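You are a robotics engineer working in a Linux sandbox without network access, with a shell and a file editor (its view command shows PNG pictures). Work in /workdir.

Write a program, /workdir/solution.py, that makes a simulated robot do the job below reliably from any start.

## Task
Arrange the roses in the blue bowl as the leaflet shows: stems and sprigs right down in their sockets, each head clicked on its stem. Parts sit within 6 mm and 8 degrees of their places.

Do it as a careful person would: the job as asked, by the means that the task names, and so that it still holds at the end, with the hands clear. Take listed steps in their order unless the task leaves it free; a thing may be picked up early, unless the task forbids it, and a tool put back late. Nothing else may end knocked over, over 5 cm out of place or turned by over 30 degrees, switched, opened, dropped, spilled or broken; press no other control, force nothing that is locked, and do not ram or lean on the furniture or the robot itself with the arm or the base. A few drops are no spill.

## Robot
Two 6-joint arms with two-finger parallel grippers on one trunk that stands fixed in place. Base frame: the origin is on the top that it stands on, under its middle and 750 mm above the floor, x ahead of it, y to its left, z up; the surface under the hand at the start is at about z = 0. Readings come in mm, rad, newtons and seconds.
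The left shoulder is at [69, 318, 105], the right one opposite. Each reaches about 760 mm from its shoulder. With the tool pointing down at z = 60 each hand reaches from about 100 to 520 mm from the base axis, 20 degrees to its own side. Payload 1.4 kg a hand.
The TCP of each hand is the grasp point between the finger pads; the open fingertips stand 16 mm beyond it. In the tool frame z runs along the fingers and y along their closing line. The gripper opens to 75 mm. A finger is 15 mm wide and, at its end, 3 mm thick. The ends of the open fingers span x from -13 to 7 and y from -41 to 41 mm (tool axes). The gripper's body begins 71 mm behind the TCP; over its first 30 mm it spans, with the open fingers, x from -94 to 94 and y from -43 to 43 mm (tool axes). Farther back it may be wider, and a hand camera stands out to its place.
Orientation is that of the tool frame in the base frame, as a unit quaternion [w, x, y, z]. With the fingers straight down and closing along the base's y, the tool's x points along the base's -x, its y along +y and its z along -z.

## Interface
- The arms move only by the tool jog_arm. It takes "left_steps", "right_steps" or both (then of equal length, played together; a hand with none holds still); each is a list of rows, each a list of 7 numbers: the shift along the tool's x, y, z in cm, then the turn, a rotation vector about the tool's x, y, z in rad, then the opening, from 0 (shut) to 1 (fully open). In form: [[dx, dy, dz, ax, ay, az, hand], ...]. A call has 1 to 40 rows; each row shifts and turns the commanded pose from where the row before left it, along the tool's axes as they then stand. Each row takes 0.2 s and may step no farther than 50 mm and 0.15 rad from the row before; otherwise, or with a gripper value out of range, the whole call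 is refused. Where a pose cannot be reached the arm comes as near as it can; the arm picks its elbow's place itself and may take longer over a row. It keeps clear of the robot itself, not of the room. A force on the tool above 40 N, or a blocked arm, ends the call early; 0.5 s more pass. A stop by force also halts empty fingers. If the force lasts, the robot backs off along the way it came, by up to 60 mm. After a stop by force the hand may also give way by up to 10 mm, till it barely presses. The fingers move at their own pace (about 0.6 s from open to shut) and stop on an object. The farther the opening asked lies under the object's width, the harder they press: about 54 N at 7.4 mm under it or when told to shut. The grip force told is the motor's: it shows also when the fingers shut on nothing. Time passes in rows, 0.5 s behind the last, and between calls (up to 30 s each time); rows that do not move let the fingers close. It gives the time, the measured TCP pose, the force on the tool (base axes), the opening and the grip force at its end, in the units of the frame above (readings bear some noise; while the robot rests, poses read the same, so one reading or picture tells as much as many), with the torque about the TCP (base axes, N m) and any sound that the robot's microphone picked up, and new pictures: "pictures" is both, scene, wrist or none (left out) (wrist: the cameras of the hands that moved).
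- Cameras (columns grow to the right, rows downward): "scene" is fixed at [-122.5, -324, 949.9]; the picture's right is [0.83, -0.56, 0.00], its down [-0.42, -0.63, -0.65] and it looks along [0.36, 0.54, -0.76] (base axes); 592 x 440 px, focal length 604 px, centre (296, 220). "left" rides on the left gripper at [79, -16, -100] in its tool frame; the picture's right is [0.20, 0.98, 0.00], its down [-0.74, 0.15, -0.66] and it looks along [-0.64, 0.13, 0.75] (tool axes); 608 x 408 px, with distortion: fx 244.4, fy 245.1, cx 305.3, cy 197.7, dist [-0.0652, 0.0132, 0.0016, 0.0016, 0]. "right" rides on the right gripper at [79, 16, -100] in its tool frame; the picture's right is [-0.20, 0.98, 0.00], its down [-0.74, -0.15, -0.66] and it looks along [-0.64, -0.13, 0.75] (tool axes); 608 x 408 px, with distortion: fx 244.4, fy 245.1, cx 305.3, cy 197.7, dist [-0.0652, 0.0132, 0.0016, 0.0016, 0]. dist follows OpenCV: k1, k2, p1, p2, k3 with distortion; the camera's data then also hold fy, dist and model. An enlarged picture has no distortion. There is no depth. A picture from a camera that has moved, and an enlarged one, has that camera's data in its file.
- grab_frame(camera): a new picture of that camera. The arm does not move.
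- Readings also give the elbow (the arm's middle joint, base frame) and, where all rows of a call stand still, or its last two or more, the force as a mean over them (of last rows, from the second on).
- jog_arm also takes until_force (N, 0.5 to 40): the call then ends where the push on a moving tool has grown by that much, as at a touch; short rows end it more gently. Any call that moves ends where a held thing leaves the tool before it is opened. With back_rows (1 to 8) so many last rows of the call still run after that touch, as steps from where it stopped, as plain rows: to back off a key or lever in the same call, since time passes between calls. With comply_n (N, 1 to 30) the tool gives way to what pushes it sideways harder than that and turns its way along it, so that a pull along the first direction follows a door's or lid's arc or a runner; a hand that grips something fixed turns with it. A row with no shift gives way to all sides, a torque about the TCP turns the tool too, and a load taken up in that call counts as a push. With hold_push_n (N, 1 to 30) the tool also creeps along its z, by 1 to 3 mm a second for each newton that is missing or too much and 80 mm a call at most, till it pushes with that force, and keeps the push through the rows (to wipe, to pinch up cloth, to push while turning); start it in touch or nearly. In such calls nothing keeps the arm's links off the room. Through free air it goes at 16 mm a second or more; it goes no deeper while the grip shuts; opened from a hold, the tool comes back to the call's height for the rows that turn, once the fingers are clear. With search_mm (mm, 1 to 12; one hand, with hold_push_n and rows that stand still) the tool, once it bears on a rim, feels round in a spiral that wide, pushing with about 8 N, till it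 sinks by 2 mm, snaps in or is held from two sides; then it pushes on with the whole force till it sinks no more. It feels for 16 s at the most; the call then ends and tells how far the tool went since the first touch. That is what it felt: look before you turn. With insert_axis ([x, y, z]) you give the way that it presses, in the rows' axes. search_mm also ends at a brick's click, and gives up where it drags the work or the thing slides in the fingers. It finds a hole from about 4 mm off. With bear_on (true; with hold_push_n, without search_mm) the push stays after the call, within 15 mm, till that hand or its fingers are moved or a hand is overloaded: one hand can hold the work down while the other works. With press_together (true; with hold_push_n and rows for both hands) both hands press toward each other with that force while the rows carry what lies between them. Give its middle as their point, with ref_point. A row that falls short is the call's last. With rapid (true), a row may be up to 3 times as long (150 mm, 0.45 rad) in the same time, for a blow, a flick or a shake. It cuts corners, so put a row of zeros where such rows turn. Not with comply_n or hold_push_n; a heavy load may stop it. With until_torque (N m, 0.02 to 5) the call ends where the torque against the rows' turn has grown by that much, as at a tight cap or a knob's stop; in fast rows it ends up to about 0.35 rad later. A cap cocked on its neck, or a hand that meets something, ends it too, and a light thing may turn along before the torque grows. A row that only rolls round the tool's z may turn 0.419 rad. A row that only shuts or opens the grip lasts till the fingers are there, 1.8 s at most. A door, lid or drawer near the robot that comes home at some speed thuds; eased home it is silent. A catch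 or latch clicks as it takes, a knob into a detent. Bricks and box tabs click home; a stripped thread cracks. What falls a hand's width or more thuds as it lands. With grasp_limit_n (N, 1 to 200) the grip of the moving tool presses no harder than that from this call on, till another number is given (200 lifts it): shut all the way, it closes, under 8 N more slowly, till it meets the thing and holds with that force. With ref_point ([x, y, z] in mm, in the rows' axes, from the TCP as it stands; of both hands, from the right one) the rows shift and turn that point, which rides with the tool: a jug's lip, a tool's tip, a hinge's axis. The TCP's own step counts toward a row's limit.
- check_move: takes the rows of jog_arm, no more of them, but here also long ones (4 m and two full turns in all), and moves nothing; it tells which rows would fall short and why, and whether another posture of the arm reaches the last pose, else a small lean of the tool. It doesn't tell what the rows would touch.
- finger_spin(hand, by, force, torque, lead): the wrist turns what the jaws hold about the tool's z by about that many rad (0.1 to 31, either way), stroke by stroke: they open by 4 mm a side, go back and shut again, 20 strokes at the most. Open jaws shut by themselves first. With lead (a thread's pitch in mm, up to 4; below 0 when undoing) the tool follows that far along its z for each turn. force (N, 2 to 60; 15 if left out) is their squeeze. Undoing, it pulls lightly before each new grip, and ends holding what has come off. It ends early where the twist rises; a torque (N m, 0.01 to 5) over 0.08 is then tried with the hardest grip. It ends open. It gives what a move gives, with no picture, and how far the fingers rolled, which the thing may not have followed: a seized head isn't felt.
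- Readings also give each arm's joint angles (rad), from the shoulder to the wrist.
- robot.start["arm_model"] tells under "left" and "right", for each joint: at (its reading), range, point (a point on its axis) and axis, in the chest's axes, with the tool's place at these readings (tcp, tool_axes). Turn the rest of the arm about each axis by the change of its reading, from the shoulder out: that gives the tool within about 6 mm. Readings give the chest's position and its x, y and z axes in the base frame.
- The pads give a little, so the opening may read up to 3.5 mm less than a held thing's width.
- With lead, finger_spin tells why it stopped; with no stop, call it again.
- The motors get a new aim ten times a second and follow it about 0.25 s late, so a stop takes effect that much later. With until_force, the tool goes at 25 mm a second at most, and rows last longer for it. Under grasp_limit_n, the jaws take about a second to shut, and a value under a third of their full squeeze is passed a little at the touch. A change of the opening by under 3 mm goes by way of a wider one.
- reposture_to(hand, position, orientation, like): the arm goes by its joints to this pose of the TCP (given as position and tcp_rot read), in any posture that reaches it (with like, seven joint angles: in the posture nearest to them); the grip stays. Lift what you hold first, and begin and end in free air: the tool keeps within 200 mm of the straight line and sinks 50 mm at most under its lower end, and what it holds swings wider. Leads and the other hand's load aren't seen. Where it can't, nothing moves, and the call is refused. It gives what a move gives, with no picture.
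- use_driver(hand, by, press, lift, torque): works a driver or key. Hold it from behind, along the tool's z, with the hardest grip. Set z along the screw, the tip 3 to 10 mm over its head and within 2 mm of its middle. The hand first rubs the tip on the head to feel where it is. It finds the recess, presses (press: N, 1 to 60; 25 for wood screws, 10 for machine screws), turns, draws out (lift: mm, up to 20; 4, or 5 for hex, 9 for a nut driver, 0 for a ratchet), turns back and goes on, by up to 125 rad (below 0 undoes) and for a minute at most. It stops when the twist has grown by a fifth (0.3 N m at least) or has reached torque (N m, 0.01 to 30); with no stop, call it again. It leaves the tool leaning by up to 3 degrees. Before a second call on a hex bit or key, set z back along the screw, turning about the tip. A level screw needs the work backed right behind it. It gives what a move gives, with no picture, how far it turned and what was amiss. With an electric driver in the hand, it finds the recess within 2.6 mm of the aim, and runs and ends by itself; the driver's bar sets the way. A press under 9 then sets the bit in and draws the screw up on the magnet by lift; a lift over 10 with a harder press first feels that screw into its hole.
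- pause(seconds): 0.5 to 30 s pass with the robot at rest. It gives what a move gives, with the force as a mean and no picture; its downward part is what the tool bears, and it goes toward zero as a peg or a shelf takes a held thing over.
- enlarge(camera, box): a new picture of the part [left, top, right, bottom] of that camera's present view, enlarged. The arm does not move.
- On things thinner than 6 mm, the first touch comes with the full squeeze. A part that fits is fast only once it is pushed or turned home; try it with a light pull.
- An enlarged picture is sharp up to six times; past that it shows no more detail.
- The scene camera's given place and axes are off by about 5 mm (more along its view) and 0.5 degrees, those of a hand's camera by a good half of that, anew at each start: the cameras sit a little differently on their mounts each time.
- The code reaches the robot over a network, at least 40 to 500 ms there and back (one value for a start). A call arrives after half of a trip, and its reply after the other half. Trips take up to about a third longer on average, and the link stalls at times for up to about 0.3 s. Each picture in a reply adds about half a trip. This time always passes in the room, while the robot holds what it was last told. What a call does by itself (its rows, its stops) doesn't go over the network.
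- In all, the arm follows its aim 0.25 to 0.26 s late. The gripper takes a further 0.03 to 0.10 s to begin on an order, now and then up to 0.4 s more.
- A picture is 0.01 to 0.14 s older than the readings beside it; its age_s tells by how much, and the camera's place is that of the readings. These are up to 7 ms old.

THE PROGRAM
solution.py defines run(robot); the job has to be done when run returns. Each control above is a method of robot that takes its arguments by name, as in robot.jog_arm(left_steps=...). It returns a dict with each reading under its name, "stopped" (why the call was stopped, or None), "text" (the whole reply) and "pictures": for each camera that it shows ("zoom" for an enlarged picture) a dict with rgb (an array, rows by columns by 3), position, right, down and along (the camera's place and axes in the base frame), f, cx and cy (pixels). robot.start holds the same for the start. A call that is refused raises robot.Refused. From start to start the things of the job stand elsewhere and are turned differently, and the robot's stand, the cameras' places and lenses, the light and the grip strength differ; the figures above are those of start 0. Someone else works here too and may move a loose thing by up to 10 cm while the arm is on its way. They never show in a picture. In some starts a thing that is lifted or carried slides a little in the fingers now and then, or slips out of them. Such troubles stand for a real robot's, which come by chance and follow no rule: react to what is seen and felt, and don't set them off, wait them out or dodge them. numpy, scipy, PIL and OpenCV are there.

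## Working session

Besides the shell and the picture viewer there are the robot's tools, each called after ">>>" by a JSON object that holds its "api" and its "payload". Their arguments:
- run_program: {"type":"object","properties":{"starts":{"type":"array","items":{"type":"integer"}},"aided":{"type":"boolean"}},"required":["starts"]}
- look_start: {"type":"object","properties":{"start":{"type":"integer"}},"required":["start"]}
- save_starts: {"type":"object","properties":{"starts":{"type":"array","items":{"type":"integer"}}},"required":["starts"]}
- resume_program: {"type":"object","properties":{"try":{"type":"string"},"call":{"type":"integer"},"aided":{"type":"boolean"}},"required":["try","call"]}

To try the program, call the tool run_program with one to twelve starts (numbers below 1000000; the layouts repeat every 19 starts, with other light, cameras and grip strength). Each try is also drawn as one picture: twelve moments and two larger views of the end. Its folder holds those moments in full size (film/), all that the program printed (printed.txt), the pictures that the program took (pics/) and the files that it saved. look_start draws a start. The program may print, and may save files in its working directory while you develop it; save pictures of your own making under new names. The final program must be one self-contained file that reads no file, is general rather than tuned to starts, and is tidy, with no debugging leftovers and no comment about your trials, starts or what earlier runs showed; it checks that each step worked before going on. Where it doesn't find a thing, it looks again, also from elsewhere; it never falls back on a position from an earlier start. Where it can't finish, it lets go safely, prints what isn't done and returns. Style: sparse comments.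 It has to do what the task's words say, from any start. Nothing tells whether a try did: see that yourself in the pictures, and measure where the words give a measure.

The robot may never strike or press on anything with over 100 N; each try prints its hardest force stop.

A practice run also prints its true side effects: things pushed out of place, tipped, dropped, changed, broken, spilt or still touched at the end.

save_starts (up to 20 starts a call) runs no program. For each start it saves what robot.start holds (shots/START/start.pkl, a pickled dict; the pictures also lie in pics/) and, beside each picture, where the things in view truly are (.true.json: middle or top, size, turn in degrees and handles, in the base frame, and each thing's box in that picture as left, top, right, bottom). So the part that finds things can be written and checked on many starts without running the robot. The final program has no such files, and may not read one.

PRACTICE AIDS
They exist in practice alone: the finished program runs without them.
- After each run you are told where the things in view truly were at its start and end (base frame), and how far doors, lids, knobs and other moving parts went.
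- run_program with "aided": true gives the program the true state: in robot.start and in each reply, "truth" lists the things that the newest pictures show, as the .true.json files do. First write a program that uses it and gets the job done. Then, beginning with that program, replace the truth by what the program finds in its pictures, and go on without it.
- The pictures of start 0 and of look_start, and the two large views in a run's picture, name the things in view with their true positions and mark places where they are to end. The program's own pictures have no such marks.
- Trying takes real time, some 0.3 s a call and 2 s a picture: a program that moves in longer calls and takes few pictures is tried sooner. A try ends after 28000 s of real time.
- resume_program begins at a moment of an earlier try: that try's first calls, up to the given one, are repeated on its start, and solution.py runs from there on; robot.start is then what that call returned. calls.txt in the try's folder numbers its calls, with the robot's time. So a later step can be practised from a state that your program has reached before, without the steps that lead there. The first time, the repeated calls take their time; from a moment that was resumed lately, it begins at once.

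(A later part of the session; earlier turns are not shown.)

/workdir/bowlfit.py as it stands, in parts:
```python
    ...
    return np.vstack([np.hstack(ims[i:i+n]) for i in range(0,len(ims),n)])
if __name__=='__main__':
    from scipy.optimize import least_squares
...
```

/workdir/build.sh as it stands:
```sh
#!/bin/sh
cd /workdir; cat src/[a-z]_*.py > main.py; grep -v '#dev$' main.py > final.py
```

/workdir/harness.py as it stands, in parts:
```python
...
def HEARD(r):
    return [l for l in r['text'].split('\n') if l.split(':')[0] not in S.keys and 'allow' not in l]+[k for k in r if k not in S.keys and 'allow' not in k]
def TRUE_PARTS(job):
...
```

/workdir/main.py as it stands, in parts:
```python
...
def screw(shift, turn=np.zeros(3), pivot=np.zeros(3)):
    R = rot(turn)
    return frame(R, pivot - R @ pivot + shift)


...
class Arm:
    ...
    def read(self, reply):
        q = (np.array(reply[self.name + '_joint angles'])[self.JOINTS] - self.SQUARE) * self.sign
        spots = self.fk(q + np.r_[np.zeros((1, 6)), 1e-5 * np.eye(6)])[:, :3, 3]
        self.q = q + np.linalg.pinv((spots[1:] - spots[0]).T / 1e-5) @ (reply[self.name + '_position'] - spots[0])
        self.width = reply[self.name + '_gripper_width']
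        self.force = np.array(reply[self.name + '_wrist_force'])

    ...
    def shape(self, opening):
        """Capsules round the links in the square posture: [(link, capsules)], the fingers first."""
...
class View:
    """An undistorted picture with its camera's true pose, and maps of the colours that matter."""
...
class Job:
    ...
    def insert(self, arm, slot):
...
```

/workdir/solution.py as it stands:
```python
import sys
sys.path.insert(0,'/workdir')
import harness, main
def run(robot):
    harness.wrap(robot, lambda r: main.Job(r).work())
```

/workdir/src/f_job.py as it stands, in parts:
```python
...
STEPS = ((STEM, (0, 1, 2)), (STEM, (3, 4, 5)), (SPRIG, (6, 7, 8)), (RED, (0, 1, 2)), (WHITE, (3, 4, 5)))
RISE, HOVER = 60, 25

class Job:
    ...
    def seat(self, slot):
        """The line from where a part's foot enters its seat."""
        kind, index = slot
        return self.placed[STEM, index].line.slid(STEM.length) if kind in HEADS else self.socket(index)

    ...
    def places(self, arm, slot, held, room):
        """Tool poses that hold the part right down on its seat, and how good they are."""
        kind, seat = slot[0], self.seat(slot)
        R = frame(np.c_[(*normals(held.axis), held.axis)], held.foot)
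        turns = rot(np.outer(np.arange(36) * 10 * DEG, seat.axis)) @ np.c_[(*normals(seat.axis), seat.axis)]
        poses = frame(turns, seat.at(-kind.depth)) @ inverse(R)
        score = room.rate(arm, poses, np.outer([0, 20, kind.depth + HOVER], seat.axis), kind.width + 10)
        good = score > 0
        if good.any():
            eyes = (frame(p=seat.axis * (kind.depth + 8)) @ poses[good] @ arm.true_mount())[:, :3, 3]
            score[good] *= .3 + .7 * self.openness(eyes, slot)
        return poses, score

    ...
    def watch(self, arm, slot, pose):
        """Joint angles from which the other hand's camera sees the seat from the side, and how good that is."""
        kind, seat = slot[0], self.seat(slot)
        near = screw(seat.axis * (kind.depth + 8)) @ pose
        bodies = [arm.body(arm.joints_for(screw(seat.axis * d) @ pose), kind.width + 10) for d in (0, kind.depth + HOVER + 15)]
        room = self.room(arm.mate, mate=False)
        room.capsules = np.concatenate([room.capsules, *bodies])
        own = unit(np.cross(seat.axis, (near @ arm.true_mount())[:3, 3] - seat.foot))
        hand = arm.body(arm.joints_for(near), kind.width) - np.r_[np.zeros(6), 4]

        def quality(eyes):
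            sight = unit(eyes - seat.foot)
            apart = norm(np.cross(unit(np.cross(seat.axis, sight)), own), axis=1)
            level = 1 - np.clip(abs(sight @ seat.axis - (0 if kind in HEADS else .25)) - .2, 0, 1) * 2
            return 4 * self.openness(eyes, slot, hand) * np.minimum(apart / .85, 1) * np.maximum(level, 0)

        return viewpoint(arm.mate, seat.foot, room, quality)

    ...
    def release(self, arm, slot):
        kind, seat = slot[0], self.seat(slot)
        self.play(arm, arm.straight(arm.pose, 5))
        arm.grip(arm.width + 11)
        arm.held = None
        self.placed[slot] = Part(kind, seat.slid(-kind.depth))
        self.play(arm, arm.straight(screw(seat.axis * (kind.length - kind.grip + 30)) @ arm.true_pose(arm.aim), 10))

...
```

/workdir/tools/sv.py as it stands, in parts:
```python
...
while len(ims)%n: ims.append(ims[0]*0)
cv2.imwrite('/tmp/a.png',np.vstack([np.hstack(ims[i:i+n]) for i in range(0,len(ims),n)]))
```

```bash
cd /workdir; python3 - <<'E'
s=open('src/f_job.py').read()
s=s.replace("np.outer([0, 20, kind.depth + HOVER], seat.axis)","np.outer([0, 25, RETREAT], seat.axis)")
s=s.replace("for d in (0, kind.depth + HOVER + 15)]","for d in (0, RETREAT)]")
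s=s.replace("RISE, HOVER = 60, 25","RISE, HOVER, RETREAT = 60, 22, 52")
s=s.replace("screw(seat.axis * (kind.length - kind.grip + 30))","screw(seat.axis * RETREAT)")
open('src/f_job.py','w').write(s)
E
./build.sh; python3 tools/stub.py 6; tail -2 /tmp/dry/out.txt
```

```text
[318 534s cpu12] push 6 reached 6.0 [ 0.01 -0.    0.01] [ 0.   0.6 -0.7] 49 []
[323 537s cpu12] route left [26.99 77.61] 17 2
```

>>> {"api": "run_program", "payload": {"starts": [0,6], "aided": true}}

```text
start 0: the program ran to its end; ended at 542 s after 316 calls; force stops 0; side effects: rose head2 is still touched; picture: runs/008_start0/film.png
truly, at the start (base frame, mm): rose stem middle [242.0, 361.0, 69.0], turned -90.0 degrees; rose stem middle [294.0, 361.0, 69.0], turned -90.0 degrees; green sprig middle [497.0, 292.0, 68.0], turned -90.0 degrees; rose stem middle [346.0, 361.0, 69.0], turned -90.0 degrees; rose stem middle [398.0, 361.0, 69.0], turned -90.0 degrees; green sprig middle [427.0, 301.0, 68.0], turned -93.0 degrees; rose stem middle [450.0, 361.0, 69.0], turned -90.0 degrees; rose stem middle [502.0, 361.0, 69.0], turned -90.0 degrees; green sprig middle [422.0, 126.0, 68.0], turned -90.0 degrees; red rose head middle [146.0, 67.0, 22.0], turned -57.0 degrees; white rose head middle [330.0, 54.0, 30.0], turned -50.0 degrees; red rose head middle [496.0, 54.0, 30.0], turned -10.0 degrees; white rose head middle [413.0, 54.0, 30.0], turned 30.0 degrees; red rose head middle [496.0, 137.0, 30.0], turned 70.0 degrees; white rose head middle [484.0, 233.0, 30.0], turned 68.0 degrees; red cloth napkin middle [305.0, 558.0, 20.0], its own corners [[343.0, 545.0, 1.0], [339.0, 443.0, 1.0], [367.0, 500.0, 24.0], [301.0, 664.0, 1.0]], 20% lying open
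truly, at the end (base frame, mm): rose stem middle [305.0, 227.0, 128.0], turned -134.0 degrees; rose stem middle [342.0, 205.0, 128.0], turned -127.0 degrees; green sprig middle [380.0, 206.0, 120.0], turned -90.0 degrees; rose stem middle [305.0, 185.0, 128.0], turned -175.0 degrees; rose stem middle [347.0, 154.0, 120.0], turned -156.0 degrees; green sprig middle [286.0, 260.0, 120.0], turned -79.0 degrees; rose stem middle [347.0, 258.0, 120.0], turned -80.0 degrees; rose stem middle [258.0, 206.0, 120.0], turned 168.0 degrees; green sprig middle [286.0, 152.0, 120.0], turned -165.0 degrees; red rose head middle [296.0, 169.0, 199.0], turned -52.0 degrees; white rose head middle [330.0, 54.0, 30.0], turned -50.0 degrees; red rose head middle [295.0, 246.0, 214.0], turned -90.0 degrees; white rose head middle [413.0, 54.0, 30.0], turned 30.0 degrees; red rose head middle [361.0, 205.0, 199.0], turned 100.0 degrees; white rose head middle [484.0, 233.0, 30.0], turned 68.0 degrees; blue rose bowl middle [318.0, 206.0, 53.0], turned -90.0 degrees
    ~~~~~~~~~~^^^^^^^^^^^^^^^^^^^^^
  File "/workdir/main.py", line 1189, in align
    line = self.measure(arm, slot, attempt == 0)
  File "/workdir/main.py", line 1180, in measure
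    raise Trouble('the %s does not show in the hand' % kind.name)
main.Trouble: the red head does not show in the hand

start 6: the program ran to its end; ended at 553 s after 283 calls; force stops 0; side effects: none; picture: runs/008_start6/film.png
truly, at the start (base frame, mm): rose stem middle [192.0, 411.0, 69.0], turned -90.0 degrees; rose stem middle [244.0, 411.0, 69.0], turned -90.0 degrees; green sprig middle [447.0, 342.0, 68.0], turned -90.0 degrees; rose stem middle [296.0, 411.0, 69.0], turned -90.0 degrees; rose stem middle [348.0, 411.0, 69.0], turned -90.0 degrees; green sprig middle [375.0, 352.0, 68.0], turned -86.0 degrees; rose stem middle [400.0, 411.0, 69.0], turned -90.0 degrees; rose stem middle [452.0, 411.0, 69.0], turned -90.0 degrees; green sprig middle [372.0, 176.0, 68.0], turned -90.0 degrees; red rose head middle [71.0, 89.0, 22.0], turned -87.0 degrees; white rose head middle [280.0, 104.0, 30.0], turned -50.0 degrees; red rose head middle [446.0, 104.0, 30.0], turned -10.0 degrees; white rose head middle [363.0, 104.0, 30.0], turned 30.0 degrees; red rose head middle [446.0, 187.0, 30.0], turned 70.0 degrees; white rose head middle [446.0, 270.0, 30.0], turned 110.0 degrees; red cloth napkin middle [255.0, 608.0, 20.0], its own corners [[293.0, 595.0, 1.0], [289.0, 493.0, 1.0], [317.0, 550.0, 24.0], [251.0, 714.0, 1.0]], 20% lying open
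truly, at the end (base frame, mm): rose stem middle [255.0, 277.0, 128.0], turned -165.0 degrees; rose stem middle [298.0, 255.0, 140.0], turned -126.0 degrees; green sprig middle [331.0, 256.0, 120.0], turned -79.0 degrees; rose stem middle [256.0, 234.0, 128.0], turned -173.0 degrees; rose stem middle [298.0, 204.0, 120.0], turned -126.0 degrees; green sprig middle [237.0, 310.0, 120.0], turned -45.0 degrees; rose stem middle [298.0, 308.0, 120.0], turned -178.0 degrees; rose stem middle [208.0, 256.0, 120.0], turned -156.0 degrees; green sprig middle [237.0, 202.0, 120.0], turned -173.0 degrees; red rose head middle [44.0, 109.0, 17.0], turned -154.0 degrees; white rose head middle [280.0, 104.0, 30.0], turned -50.0 degrees; red rose head middle [246.0, 293.0, 199.0], turned 9.0 degrees; white rose head middle [363.0, 104.0, 30.0], turned 30.0 degrees; red rose head middle [248.0, 218.0, 199.0], turned 133.0 degrees; white rose head middle [446.0, 270.0, 30.0], turned 110.0 degrees; blue rose bowl middle [268.0, 256.0, 53.0], turned -90.0 degrees
 line 1260, in work
    self.place(plan)
    ~~~~~~~~~~^^^^^^
  File "/workdir/main.py", line 1243, in place
    self.pick(plan)
    ~~~~~~~~~^^^^^^
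  File "/workdir/main.py", line 1110, in pick
    raise Trouble('the fingers missed the %s' % kind.name)
main.Trouble: the fingers missed the red head
```

```bash
cd /workdir; grep -n "" runs/008_start0/out.txt | sed -n '1,42p' | cut -c1-170; echo; awk '/plan red/{p=1} p' runs/008_start0/out.txt | cut -c1-190 | grep -v "^ \|settle"
```

```text
1:[2 0s cpu2] bowl [315.8 205.6   0. ] [0. 0. 0.] [ 0.17  0.25 -0.44] [316.46 207.98  -3.6 ]
2:[6 7s cpu2] fix left True [ 4.93 -1.07  6.  ]
3:[9 10s cpu3] fix left True [-1.97 -2.63  0.18]
4:[12 13s cpu4] fix left True [-0.32 -0.81 -0.88]
5:[18 25s cpu5] fix right True [  3.31 -30.02 -18.68]
6:[21 30s cpu6] fix right True [ 4.82  0.11 -1.24]
7:[24 34s cpu6] fix right True [-2.99  0.91 -3.02]
8:[29 39s cpu7] plan stem [294.   360.78   8.  ] 11.80 ('left', 0, 36)
9:[30 40s cpu7]   reply None ['left_mean force: [-0.03, -0.58, -1.01]', 'right_mean force: [0.81, 0.59, 0.8]', 'left_mean force', 'right_mean force']
10:[32 43s cpu7] pre [ 0.07 -0.58 -0.  ]
11:[33 46s cpu7] settle left 0 [ 0.17  0.57 -0.65]
12:[34 47s cpu7]   reply None ['left_mean force: [-0.71, 0.37, 0.48]', 'right_mean force: [0.79, 0.45, 1.07]', 'left_mean force', 'right_mean force']
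13:[34 47s cpu7] grip 4.90
14:[35 49s cpu7] watch 32 17.02 3.93 [ 1.06 -0.2   0.18  0.57 -0.07  0.04]
15:[39 56s cpu7] fix left True [0.07 1.24 0.11]
16:[39 56s cpu8] fix right True [-0.94  0.6   0.55]
17:[39 56s cpu8] rod [(5, np.float64(-1.02)), (60, np.float64(-1.06)), (0, np.float64(1.2)), (5, np.float64(-2.03)), (42, np.float64(-2.03)), (0, np.float64(3.62))]
18:[39 56s cpu8] held [-0.53  0.67 -4.82] [-0.59 -0.   -0.81]
19:[39 56s cpu8] align [-1.67  1.39  0.36] slant 0.1 height 25.6
20:[42 62s cpu8] settle left 2 [-0.09 -0.83 -0.52]
21:[44 62s cpu8] fix left True [-0.2   0.03  0.45]
22:[44 62s cpu8] fix right True [-0.31  0.36 -0.05]
23:[44 62s cpu8] rod [(5, np.float64(0.37)), (60, np.float64(0.29)), (0, np.float64(0.52)), (5, np.float64(0.02)), (58, np.float64(0.01)), (0, np.float64(-0.24))]
24:[44 62s cpu8] held [-0.61  0.43 -4.96] [-0.58  0.   -0.81]
25:[44 62s cpu8] align [ 0.07 -1.61 -0.02] slant 0.2 height 6.7
26:[47 68s cpu8] settle left 2 [-0.5   0.75  0.94]
27:[49 68s cpu8] fix left True [-0.01 -0.   -0.07]
28:[49 68s cpu8] fix right True [-0.26  0.37 -0.04]
29:[49 68s cpu8] rod [(5, np.float64(-0.19)), (60, np.float64(-0.19)), (0, np.float64(0.17)), (5, np.float64(-0.1)), (55, np.float64(-0.06)), (0, np.float64(-0.24))]
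30:[49 68s cpu8] held [-0.49  0.63 -4.93] [-0.58  0.   -0.81]
31:[49 68s cpu8] align [-0.48  0.86  0.1 ] slant 0.1 height 7.6
32:[50 71s cpu8] push 9 reached 9.0 [-0.02 -0.2   0.  ] [2.2 0.6 0.8] 4.90 []
33:[51 73s cpu8] push 34.60 reached 26.9 [ 0.34  0.22 -0.07] [-2.1  0.5  3. ] 4.90 []
34:[53 75s cpu8]   reply None ['left_mean force: [-1.71, 0.41, -0.65]', 'right_mean force: [-0.18, -0.89, -0.76]', 'left_mean force', 'right_mean force']
35:[56 77s cpu8] top [(78, np.float64(-2.27)), (111, np.float64(-2.87)), (122, np.float64(1.8)), (78, np.float64(2.03)), (111, np.float64(2.91)), (122, np.float64(0.24))]
36:[56 77s cpu8] seated [ 4.39  0.85 -0.79]
37:[56 77s cpu8] plan stem [345.99 360.38   8.  ] 13.90 ('left', 2, 36)
38:[59 84s cpu9] pre [ 0.1  -0.24 -0.  ]
39:[60 86s cpu9] settle left 0 [ 1.02  0.1  -0.23]
40:[61 87s cpu9]   reply None ['left_mean force: [-0.49, -0.32, -0.35]', 'right_mean force: [0.66, 0.57, 0.94]', 'left_mean force', 'right_mean force']
41:[61 87s cpu9] grip 4.90
42:[62 89s cpu9] watch 29 20.00 3.71 [ 1.57  0.35  0.24 -0.42  0.93  0.53]

[241 402s cpu26] plan red head [494.27 135.23   8.  ] 5.43 ('left', 0, 44)
[242 406s cpu26] route left [37.1  10.59] 10 2
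[244 412s cpu26] pre [0. 0. 0.]
[246 417s cpu26]   reply None ['left_mean force: [0.54, -0.17, 0.49]', 'right_mean force: [0.01, 0.46, -0.27]', 'left_mean force', 'right_mean force']
[246 417s cpu26] grip 46.40
[247 418s cpu27] watch 33 13.94 3.94 [ 0.77 -0.12 -0.03  0.75 -0.03  0.01]
[248 421s cpu27] route left [11.11 20.98] 21 3
[252 435s cpu27] top [(79, np.float64(0.66)), (111, np.float64(0.83)), (122, np.float64(-0.44)), (88, np.float64(1.18)), (111, np.float64(1.33)), (122, np.float64(0.25))]
[252 435s cpu27] neck [(4, np.float64(-0.52)), (0, np.float64(1.17)), (4, np.float64(1.3)), (0, np.float64(1.99))]
[252 435s cpu27] held [-0.58  0.07 -0.34] [-0.7  -0.   -0.72]
[252 435s cpu27] align [-0.79 -0.15  0.2 ] slant 0.3 height 22.5
[257 441s cpu27] top [(82, np.float64(0.1)), (111, np.float64(0.09)), (122, np.float64(-0.0)), (88, np.float64(0.17)), (111, np.float64(0.22)), (122, np.float64(0.49))]
[257 441s cpu27] neck [(4, np.float64(0.07)), (0, np.float64(-0.7)), (4, np.float64(0.59)), (0, np.float64(-0.0))]
[257 441s cpu27] held [-0.67  0.07  0.37] [-0.7  -0.   -0.71]
[257 441s cpu27] align [ 1.58  0.19 -0.4 ] slant 0.1 height 6.8
[262 447s cpu27] top [(82, np.float64(1.0)), (111, np.float64(0.97)), (122, np.float64(-0.46)), (88, np.float64(-0.04)), (111, np.float64(-0.02)), (122, np.float64(0.25))]
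[262 447s cpu27] neck [(4, np.float64(0.0)), (0, np.float64(-0.47)), (4, np.float64(-0.09)), (0, np.float64(0.74))]
[262 447s cpu27] held [-0.78  0.04  0.23] [-0.7  -0.   -0.71]
[262 447s cpu27] align [ 0.16  0.66 -0.04] slant 0.3 height 6.6
[263 450s cpu27] push 6 reached 7.3 [ 0.6   0.08 -0.15] [ 3.7 -0.4  0.6] 46.40 []
[264 451s cpu27]   reply None ['heard: snap', 'heard']
[264 451s cpu27] push 12 reached 8.9 [ 0.54  0.13 -0.14] [1.9 1.2 2.7] 46.40 ['heard: snap', 'heard']
[265 452s cpu27] push 18 reached 9.2 [-0.59 -0.05  0.15] [1.  0.3 5.3] 46.40 []
[266 454s cpu27] push 24 reached 9.5 [ 0.74 -0.6  -0.19] [ 0.6 -0.1  7.8] 46.40 []
[267 455s cpu27] push 30 reached 9.6 [ 3.87 -1.88 -0.98] [ 3.1  0.9 11.2] 46.40 []
[269 458s cpu27]   reply None ['left_mean force: [-0.13, 0.36, 0.13]', 'right_mean force: [0.18, 0.58, 0.57]', 'left_mean force', 'right_mean force']
[272 459s cpu28] plan red head [143.74  67.92   0.  ] 3.45 ('left', 2, 44)
[275 466s cpu28] pre [0. 0. 0.]
[278 473s cpu28]   reply None ['left_mean force: [0.31, 0.19, 0.06]', 'right_mean force: [0.0, 0.52, 0.23]', 'left_mean force', 'right_mean force']
[278 473s cpu28] grip 46.00
[279 475s cpu28] watch 35 17.81 3.79 [ 0.63  0.24  0.1  -0.06 -0.94 -0.51]
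[283 483s cpu29] top [(79, np.float64(-0.34)), (111, np.float64(0.08)), (122, np.float64(-0.22)), (89, np.float64(-1.05)), (111, np.float64(-1.42)), (122, np.float64(0.25))]
[283 483s cpu29] neck [(4, np.float64(-0.74)), (0, np.float64(2.34)), (4, np.float64(-1.85)), (0, np.float64(3.75))]
[283 483s cpu29] held [-1.18  0.16 -3.65] [-0.71 -0.   -0.71]
[283 483s cpu29] align [-0.58  2.09  0.36] slant 1.3 height 24.8
[288 490s cpu29] top [(82, np.float64(0.28)), (111, np.float64(0.33)), (122, np.float64(0.23)), (89, np.float64(-0.13)), (111, np.float64(-0.15)), (122, np.float64(-0.0))]
[288 490s cpu29] neck [(4, np.float64(0.08)), (0, np.float64(-0.24)), (4, np.float64(-0.15)), (0, np.float64(-0.75))]
[288 490s cpu29] held [-0.76  0.07 -3.38] [-0.7  -0.   -0.71]
[288 490s cpu29] align [-0.08  0.5   0.09] slant 0.1 height 5.4
[289 492s cpu29] push 6 reached 6.1 [-0.23  0.25  0.02] [ 0.  -1.4  0.8] 46.00 []
[290 493s cpu29]   reply None ['heard: snap', 'heard']
[290 493s cpu29] push 12 reached 8.8 [ 0.45 -1.37 -0.23] [ 3.  -3.2  5.1] 46.00 ['heard: snap', 'heard']
[291 494s cpu29] push 18 reached 9.4 [ 1.71 -0.18  0.16] [-1.8 -2.3  6.3] 46.00 []
[292 496s cpu29] push 24 reached 9.8 [ 4.36 -0.81  0.34] [-1.7 -2.   8.4] 46.00 []
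[293 497s cpu29] push 30 reached 10.3 [ 8.22 -0.84  0.79] [-2.5 -1.2  8.7] 46.00 []
[295 500s cpu29]   reply None ['left_mean force: [-0.85, 0.31, 0.02]', 'right_mean force: [-0.78, -0.67, -0.54]', 'left_mean force', 'right_mean force']
[298 502s cpu29] plan red head [493.63  52.23   8.  ] 9.18 ('left', 1, 44)
[301 509s cpu30] pre [0. 0. 0.]
[305 517s cpu30]   reply None ['left_mean force: [-1.31, 1.13, 0.05]', 'right_mean force: [0.8, 0.5, 0.65]', 'left_mean force', 'right_mean force']
[305 517s cpu30] grip 46.40
[306 519s cpu30] watch 31 18.06 3.92 [ 1.24 -0.18  0.24  0.6  -0.02  0.12]
[307 523s cpu31] route left [11.16 20.97] 34 2
[311 535s cpu31] top [(79, np.float64(-0.43)), (111, np.float64(-0.09)), (122, np.float64(0.86)), (85, np.float64(-0.32)), (111, np.float64(-0.27)), (122, np.float64(0.5))]
[311 535s cpu31] neck [(4, np.float64(-0.23)), (0, np.float64(0.46)), (4, np.float64(0.07)), (0, np.float64(0.25))]
[311 535s cpu31] held [1.76 0.57 1.81] [-0.7  -0.01 -0.72]
[311 535s cpu31] align [2.79 1.21 0.08] slant 0.3 height 22.7
[316 542s cpu31] top [(81, np.float64(-0.09)), (111, np.float64(0.06)), (122, np.float64(0.23)), (85, np.float64(0.05)), (111, np.float64(0.05)), (122, np.float64(-0.25))]
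[316 542s cpu31] Traceback (most recent call last):
main.Trouble: the red head does not show in the hand
```

View /workdir/runs/008_start0/film.png

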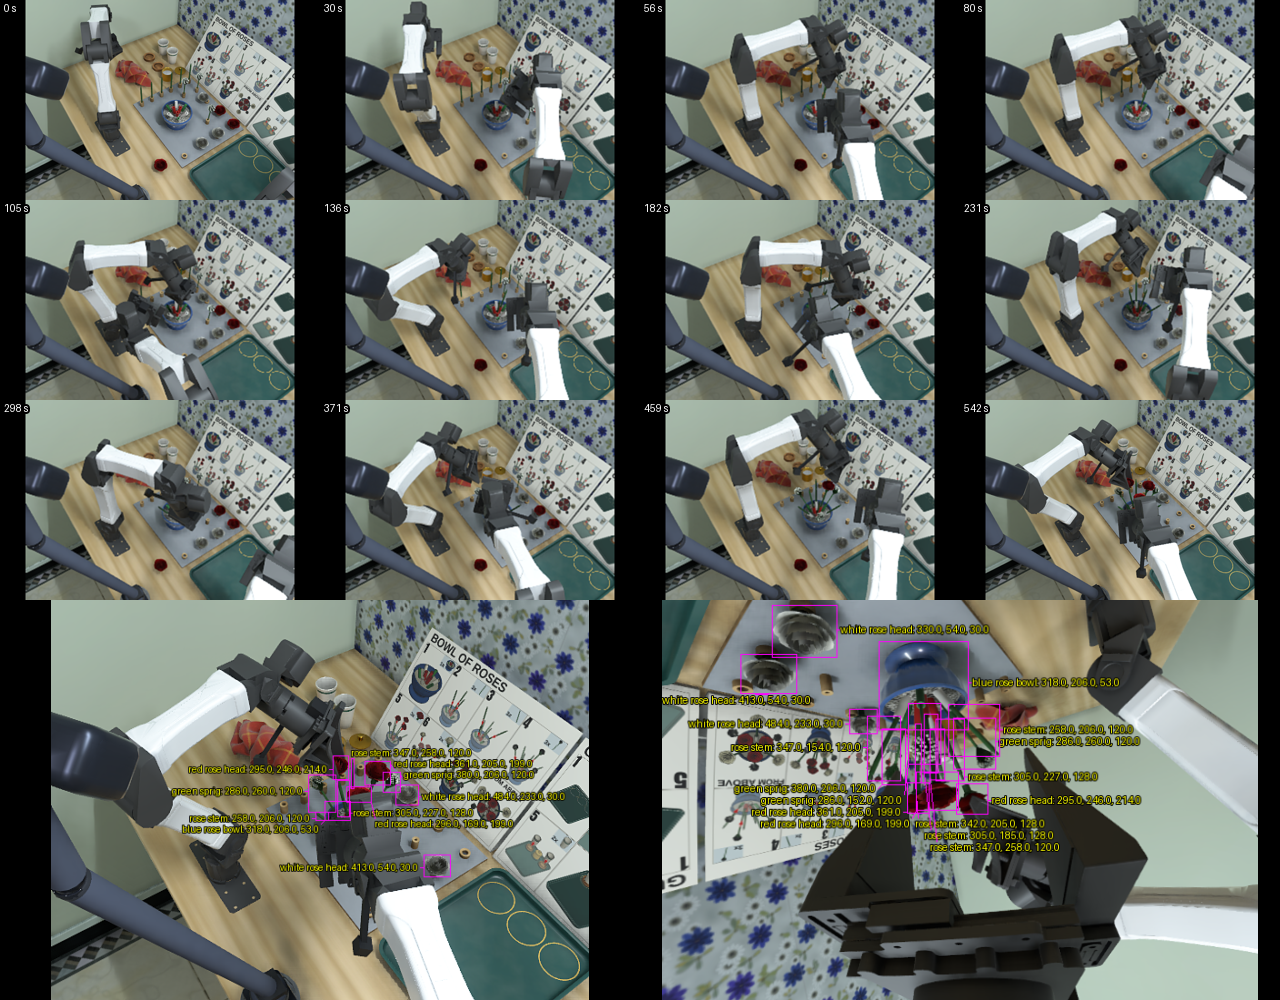

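```bash
cd /workdir; sed -i "s/and 'allow' not in l\]+\[k for k in r if k not in S.keys and 'allow' not in k\]/and 'allow' not in l and 'mean' not in l]/" harness.py; f(){ sed 's/np.float64//g' $1 | grep -v "^ \|mean force" | cut -c1-150; }; f runs/008_start6/out.txt | sed -n '1,38p'; f runs/008_start6/out.txt | grep "push\|seated\|plan\|grip" | sed -n '5,100p' | cut -c1-100; ls runs/008_start6/v | tail -22 | tr '\n' ' '
```

```text
[2 0s cpu2] bowl [276.27 259.88   0.  ] [0. 0. 0.] [ 0.2  -0.22 -0.21] [275.66 258.66   2.07]
[6 7s cpu2] fix left True [ 5.15  0.63 -1.86]
[9 11s cpu3] fix left True [3.9  6.15 1.34]
[12 15s cpu3] fix left True [ 2.31 -0.22  0.74]
[18 29s cpu4] fix right True [-14.83  16.79  14.08]
[21 36s cpu5] fix right True [-2.41  4.28 -2.35]
[24 42s cpu6] fix right True [ 0.17  0.15 -2.43]
[29 49s cpu6] plan stem [253.85 414.96   8.  ] 11.70 ('left', 0, 44)
[32 54s cpu6] pre [-0.03  0.28 -0.  ]
[33 58s cpu6] settle left 0 [-0.31  0.22 -1.19]
[34 59s cpu6] grip 4.90
[35 62s cpu7] watch 32 20.00 3.93 [ 0.85 -0.06  0.27  0.54 -0.04 -0.19]
[39 68s cpu7] fix left True [-1.44 -0.43 -0.92]
[39 68s cpu7] fix right False [-0. -0.  0.]
[39 68s cpu7] rod [(5, (0.16)), (60, (-0.42)), (0, (1.12)), (5, (-2.56)), (46, (-2.26)), (0, (-2.71))]
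[39 68s cpu7] held [ 1.2   1.3  -2.64] [-0.69  0.01 -0.73]
[39 68s cpu7] align [-4.55  0.8   0.97] slant 0.9 height 20.0
[41 74s cpu7] settle left 1 [-0.2  -0.39  0.19]
[43 74s cpu7] fix left True [0.68 0.43 0.15]
[43 74s cpu7] fix right False [-0. -0.  0.]
[43 74s cpu7] rod [(5, (-0.54)), (60, (-0.34)), (0, (3.29)), (5, (-0.97)), (60, (-0.68)), (0, (-1.96))]
[43 74s cpu7] held [ 1.61  1.54 -3.68] [-0.68  0.01 -0.73]
[43 74s cpu7] align [-0.04  0.39  0.01] slant 0.0 height 7.4
[44 77s cpu7] push 9 reached 3.2 [ 0.16  0.2  -0.03] [-0.4  1.3  5.4] 4.90 []
[45 80s cpu7] push 34.60 reached 4.7 [12.04 -8.87 -2.57] [-0.5  1.1 14.2] 4.90 []
[50 85s cpu8] top [(78, (0.29)), (111, (0.12)), (78, (4.61)), (111, (7.93))]
[50 85s cpu8] seated [ 7.7  -4.74 -2.19]
[50 85s cpu8] plan stem [305.85 414.77   8.  ] 14.84 ('left', 2, 36)
[53 91s cpu8] pre [-0.58  1.45 -0.  ]
[54 95s cpu8] settle left 0 [ 0.67 -0.28 -1.21]
[55 96s cpu8] grip 4.90
[56 98s cpu8] watch 30 20.00 3.83 [ 1.07 -0.27  0.46  0.5   0.06 -0.06]
[60 107s cpu8] fix left True [-0.8   1.91 -0.77]
[60 107s cpu9] fix right False [-0. -0. -0.]
[60 107s cpu9] rod [(5, (0.31)), (60, (-0.47)), (0, (0.0)), (5, (-3.81)), (46, (-3.68)), (0, (-1.37))]
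[60 107s cpu9] held [ 4.93  0.56 -4.7 ] [-0.57  0.02 -0.82]
[60 107s cpu9] align [-3.01  4.8   0.56] slant 1.3 height 21.4
[63 115s cpu9] settle left 2 [-0.39 -0.36 -0.18]
[50 85s cpu8] seated [ 7.7  -4.74 -2.19]
[50 85s cpu8] plan stem [305.85 414.77   8.  ] 14.84 ('left', 2, 36)
[55 96s cpu8] grip 4.90
[66 118s cpu9] push 9 reached 5.5 [-0.87 -0.23 -0.13] [-1.  -0.7  3.6] 4.90 []
[67 120s cpu9] push 34.60 reached 19.5 [  7.53 -11.29  -1.27] [-2.2 -1.1  6.5] 4.90 []
[72 125s cpu9] seated [-3.66 -1.6   0.2 ]
[72 125s cpu9] plan stem [201.85 415.16   8.  ] 14.84 ('left', 1, 36)
[77 140s cpu9] grip 4.90
[88 161s cpu10] push 9 reached 7.0 [-0.39 -0.6   0.07] [-0.2  0.2  3. ] 4.90 []
[89 164s cpu10] push 34.60 reached 28.0 [-0.39 -0.74  0.1 ] [-2.   2.5  6. ] 4.90 []
[94 168s cpu10] seated [-2.18  2.57 -1.04]
[94 168s cpu11] plan stem [357.85 414.58   8.  ] 12.42 ('left', 5, 44)
[99 179s cpu11] grip 4.90
[109 202s cpu12] push 9 reached 7.3 [0.04 0.04 0.01] [ 1.7 -2.1  1.2] 4.90 []
[110 204s cpu12] push 34.60 reached 27.7 [0.34 0.24 0.02] [ 0.3 -3.1  5.2] 4.90 []
[115 208s cpu12] seated [ 0.9  -3.62 -2.27]
[115 208s cpu12] plan stem [409.84 414.38   8.  ] 11.32 ('left', 3, 44)
[120 223s cpu12] grip 4.90
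[131 247s cpu13] push 9 reached 7.4 [ 0.34  0.16 -0.18] [1.3 0.8 2.4] 4.90 []
[132 249s cpu13] push 34.60 reached 27.6 [ 0.54  0.29 -0.3 ] [-0.2  3.5  5.2] 4.90 []
[137 254s cpu13] seated [ 1.18  4.07 -2.05]
[137 254s cpu14] plan stem [461.84 414.19   8.  ] 9.35 ('left', 4, 28)
[142 264s cpu14] grip 4.90
[153 292s cpu15] push 9 reached 7.9 [-0.16  0.24 -0.1 ] [1.7 2.7 2.3] 4.90 []
[154 295s cpu15] push 34.60 reached 27.9 [-0.11  0.62 -0.07] [-4.5 -2.4  5.9] 4.90 []
[159 299s cpu15] seated [-2.21 -0.13 -2.23]
[159 299s cpu16] plan sprig [380.97 179.49   8.  ] 3.43 ('left', 8, 36)
[164 314s cpu16] grip 29.90
[175 340s cpu18] push 9 reached 9.1 [0.11 0.69 0.38] [ 0.3 -1.5  1.4] 29.90 []
[176 343s cpu18] push 34.60 reached 29.0 [0.51 0.13 0.21] [-0.5 -1.3  7.4] 29.90 []
[181 348s cpu18] plan sprig [384.63 355.48   8.  ] 3.90 ('left', 7, 28)
[185 359s cpu18] grip 29.90
[196 381s cpu19] push 9 reached 7.7 [1.02 0.19 0.2 ] [0.1 0.5 2.9] 29.90 []
[197 383s cpu19] push 34.60 reached 27.5 [0.6  0.19 0.08] [-3.6  3.2  7.3] 29.90 []
[202 388s cpu19] plan sprig [456.59 345.21   8.  ] 12.67 ('left', 6, 52)
[207 399s cpu20] grip 29.90
[218 418s cpu20] push 9 reached 8.1 [ 0.24 -1.   -0.14] [-3.   0.9 -0.9] 29.90 []
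[219 421s cpu21] push 34.60 reached 26.9 [ 1.   -0.34 -0.58] [5.  0.9 5.2] 29.90 []
[224 425s cpu21] plan red head [455.01 190.21   8.  ] 6.83 ('left', 2, 44)
[229 440s cpu21] grip 46.80
[240 465s cpu22] push 6 reached 4.7 [-0.4   1.39  0.25] [-0.5 -0.1  1.1] 46.80 []
[241 466s cpu22] push 12 reached 8.2 [1.43 0.94 0.37] [-1.7 -1.6  2.1] 46.80 []
[242 468s cpu22] push 18 reached 10.0 [2.63 1.12 0.55] [-2.  -2.   6.6] 46.80 ['heard: snap', 'heard
[243 470s cpu22] push 24 reached 11.4 [4.74 0.1  0.59] [0.2 0.7 9.8] 46.80 []
[244 472s cpu22] push 30 reached 11.8 [8.  0.2 1. ] [-3.8 -1.8  7.9] 46.80 []
[249 476s cpu22] plan red head [454.7  107.21   8.  ] 6.69 ('left', 1, 44)
[256 495s cpu22] grip 46.30
[266 519s cpu24] push 6 reached 5.7 [-0.3  -0.99  0.17] [0.5 1.6 1.7] 46.30 []
[267 521s cpu24] push 12 reached 8.2 [1.41 0.35 0.1 ] [ 1.  -0.2  3.4] 46.30 []
[268 522s cpu24] push 18 reached 9.7 [ 1.55 -0.55  0.31] [-2.1  2.9  5.8] 46.30 ['heard: snap', 'hea
[269 524s cpu24] push 24 reached 10.3 [ 4.58 -1.62  0.93] [-2.8  1.8  8.3] 46.30 []
[270 526s cpu24] push 30 reached 10.8 [ 8.68 -3.7   1.89] [-4.   1.6  8.9] 46.30 []
[275 531s cpu24] plan red head [79.65 93.61  0.  ] 3.70 ('left', 0, 44)
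[283 552s cpu25] grip 0.00
073_pre_l.png 074_aim_l.png 075_aim_r.png 076_aim_l.png 077_aim_r.png 078_done_l.png 079_done_r.png 080_pre_l.png 081_aim_l.png 082_aim_r.png 083_aim_l.png 084_aim_r.png 085_done_l.png 086_done_r.png 087_pre_l.png 088_aim_l.png 089_aim_r.png 090_aim_l.png 091_aim_r.png 092_done_l.png 093_done_r.png 094_pre_l.png 
```

```bash
cd /workdir; cat > tools/lv.py <<'E'
import sys; sys.path.insert(0,'/workdir')
import pickle,cv2,numpy as np,main,harness
from main import *
main.LOG=lambda *a:None
def load(run):
    out={}
    with open(f'/workdir/runs/{run}/views.pkl','rb') as f:
        while True:
            try: d=pickle.load(f)
            except EOFError: break
            d['run']=run; out[int(d['name'][:3])]=d
    return dict(sorted(out.items()))
def view(d):
    rgb=cv2.imread(f"/workdir/runs/{d['run']}/v/{d['name']}.png")[...,::-1].copy()
    v=View(dict(rgb=rgb,f=d['f'],cx=d['centre'][0]+.5,cy=d['centre'][1]+.5),d['pose'],d['gains']); v.screens=d['screens']; v.name=d['run'][4:]+' '+d['name']; return v
def sheet(ims,names,n=3,sc=.7,out='/tmp/a.png',gamma=.8):
    o=[]
    for r,k in zip(ims,names):
        im=np.zeros((410,608,3),np.uint8)
        if r.ndim==2: r=np.dstack([np.clip(r*255,0,255).astype(np.uint8)]*3)
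        if not k.endswith('_s'): r=r[::-1,::-1]
        r=(255*(r[:410,:608,::-1]/255.)**gamma).astype(np.uint8); im[:r.shape[0],:r.shape[1]]=r
        im=cv2.resize(im,None,fx=sc,fy=sc,interpolation=cv2.INTER_AREA); cv2.putText(im,k,(5,15),0,.5,(0,255,255),1); o.append(im)
    while len(o)%n: o.append(o[0]*0)
    cv2.imwrite(out,np.vstack([np.hstack(o[i:i+n]) for i in range(0,len(o),n)]))
def dots(im,px,col):
    for p in np.atleast_2d(px): cv2.circle(im,(int(round(p[0])),int(round(p[1]))),1,col,-1)
if __name__=='__main__':
    n,sc=int(sys.argv[1]),float(sys.argv[2]); vs=[]
    for a in sys.argv[3:]:
        if 'start' in a: D=load(a)
        elif a.isdigit(): vs.append(view(D[int(a)]))
        else: vs+=[view(d) for d in D.values() if a in d['name']]
    sheet([v.rgb for v in vs],[v.name for v in vs],n,sc)
E
ls runs/008_start0/v | tail -24 | tr '\n' ' '; ls runs/008_start6/v | head -26 | tr '\n' ' '; python3 tools/lv.py 3 .7 008_start6 17 18 19 20 94 74 75 008_start0 $(ls runs/008_start0/v | tail -5 | cut -c1-3)
```

```text
081_aim_r.png 082_done_l.png 083_done_r.png 084_pre_l.png 085_aim_l.png 086_aim_r.png 087_aim_l.png 088_aim_r.png 089_aim_l.png 090_aim_r.png 091_done_l.png 092_done_r.png 093_pre_l.png 094_aim_l.png 095_aim_r.png 096_aim_l.png 097_aim_r.png 098_done_l.png 099_done_r.png 100_pre_l.png 101_aim_l.png 102_aim_r.png 103_aim_l.png 104_aim_r.png 000__s.png 001_bowl_s.png 002_cal_l.png 003_wide_l.png 004_cal_l.png 005_wide_l.png 006_cal_l.png 007_wide_l.png 008_wide_l.png 009_cal_r.png 010_wide_r.png 011_cal_r.png 012_wide_r.png 013_cal_r.png 014_wide_r.png 015_wide_r.png 016_wide_s.png 017_pre_l.png 018_aim_l.png 019_aim_r.png 020_aim_l.png 021_aim_r.png 022_done_l.png 023_done_r.png 024_pre_l.png 025_aim_l.png 
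```

View /tmp/a.png

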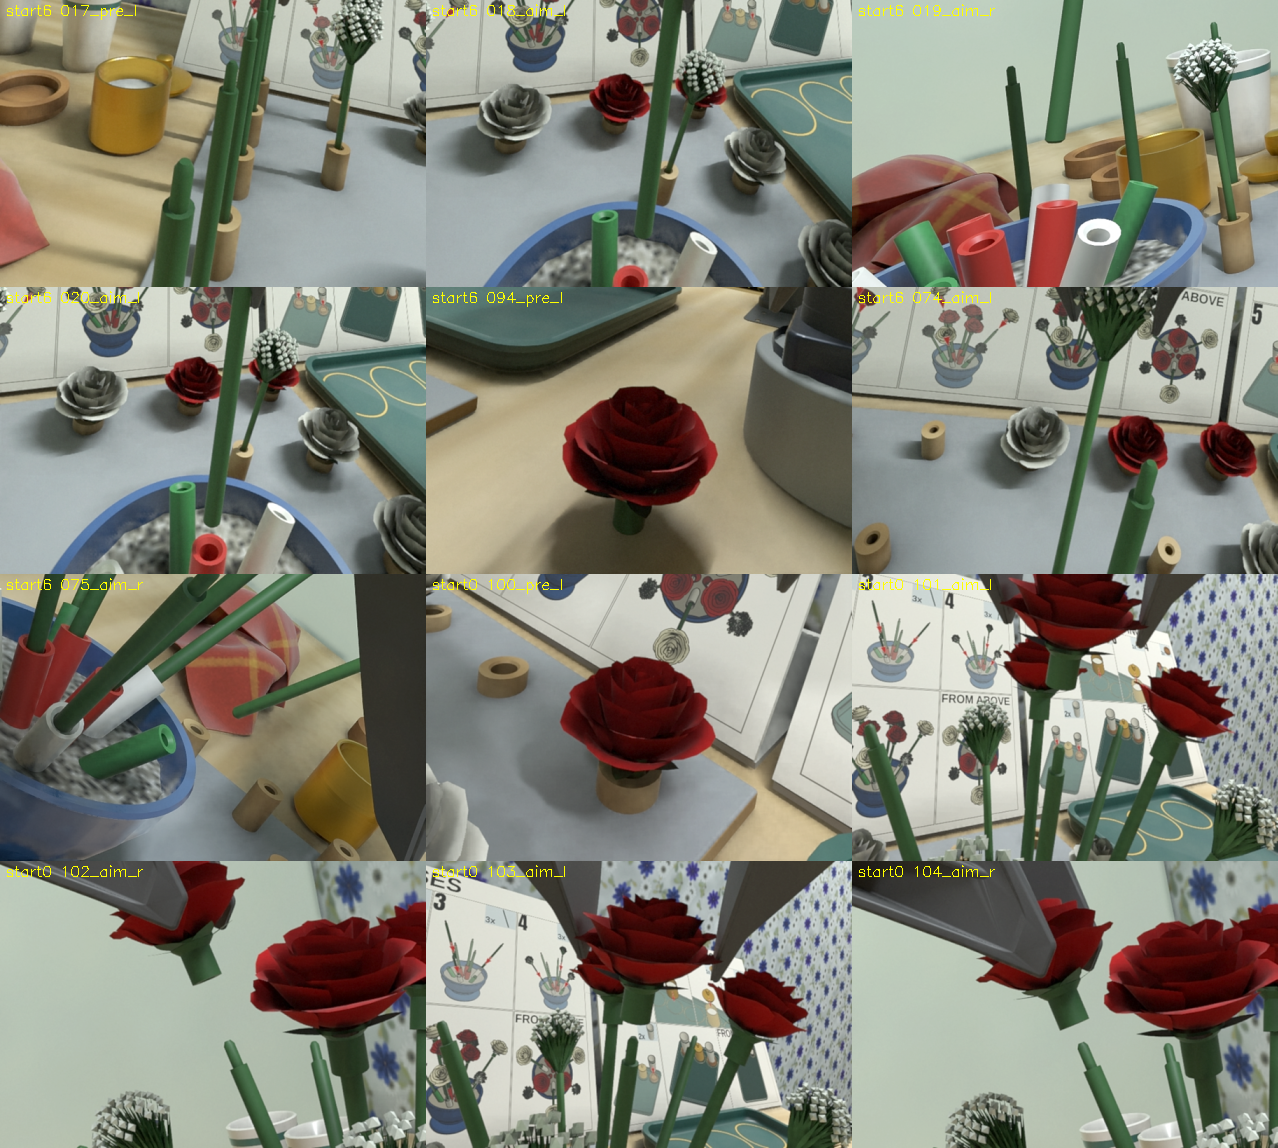

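```bash
cd /workdir; sed 's/np.float64//g' runs/008_start6/out.txt | grep -v "^ \|mean force" | tail -12 | cut -c1-150;  grep -h settle runs/008_start*/out.txt | awk '{print $6}' | sort | uniq -c; python3 tools/lv.py 3 .7 008_start6 wide
```

```text
[270 526s cpu24] push 30 reached 10.8 [ 8.68 -3.7   1.89] [-4.   1.6  8.9] 46.30 []
[275 531s cpu24] plan red head [79.65 93.61  0.  ] 3.70 ('left', 0, 44)
[276 535s cpu25] route left [28.62 11.5 ] 23 3
[279 546s cpu25] pre [0. 0. 0.]
[280 548s cpu25]   reply None ["left hand out of reach, approached as far as the arm can: row 5 (row 5: the arm would meet the robot's body; short by 
[281 550s cpu25]   reply None ["left hand out of reach, approached as far as the arm can: row 1 (row 1: the arm would meet the robot's body; short by 
[282 550s cpu25]   reply None ["left hand out of reach, approached as far as the arm can: row 1 (row 1: the arm would meet the robot's body; short by 
[282 550s cpu25] settle left 2 [ 0.34  1.83 23.29]
[283 552s cpu25] grip 0.00
[283 552s cpu25] Traceback (most recent call last):
main.Trouble: the fingers missed the red head

     16 0
      7 1
     27 2
```

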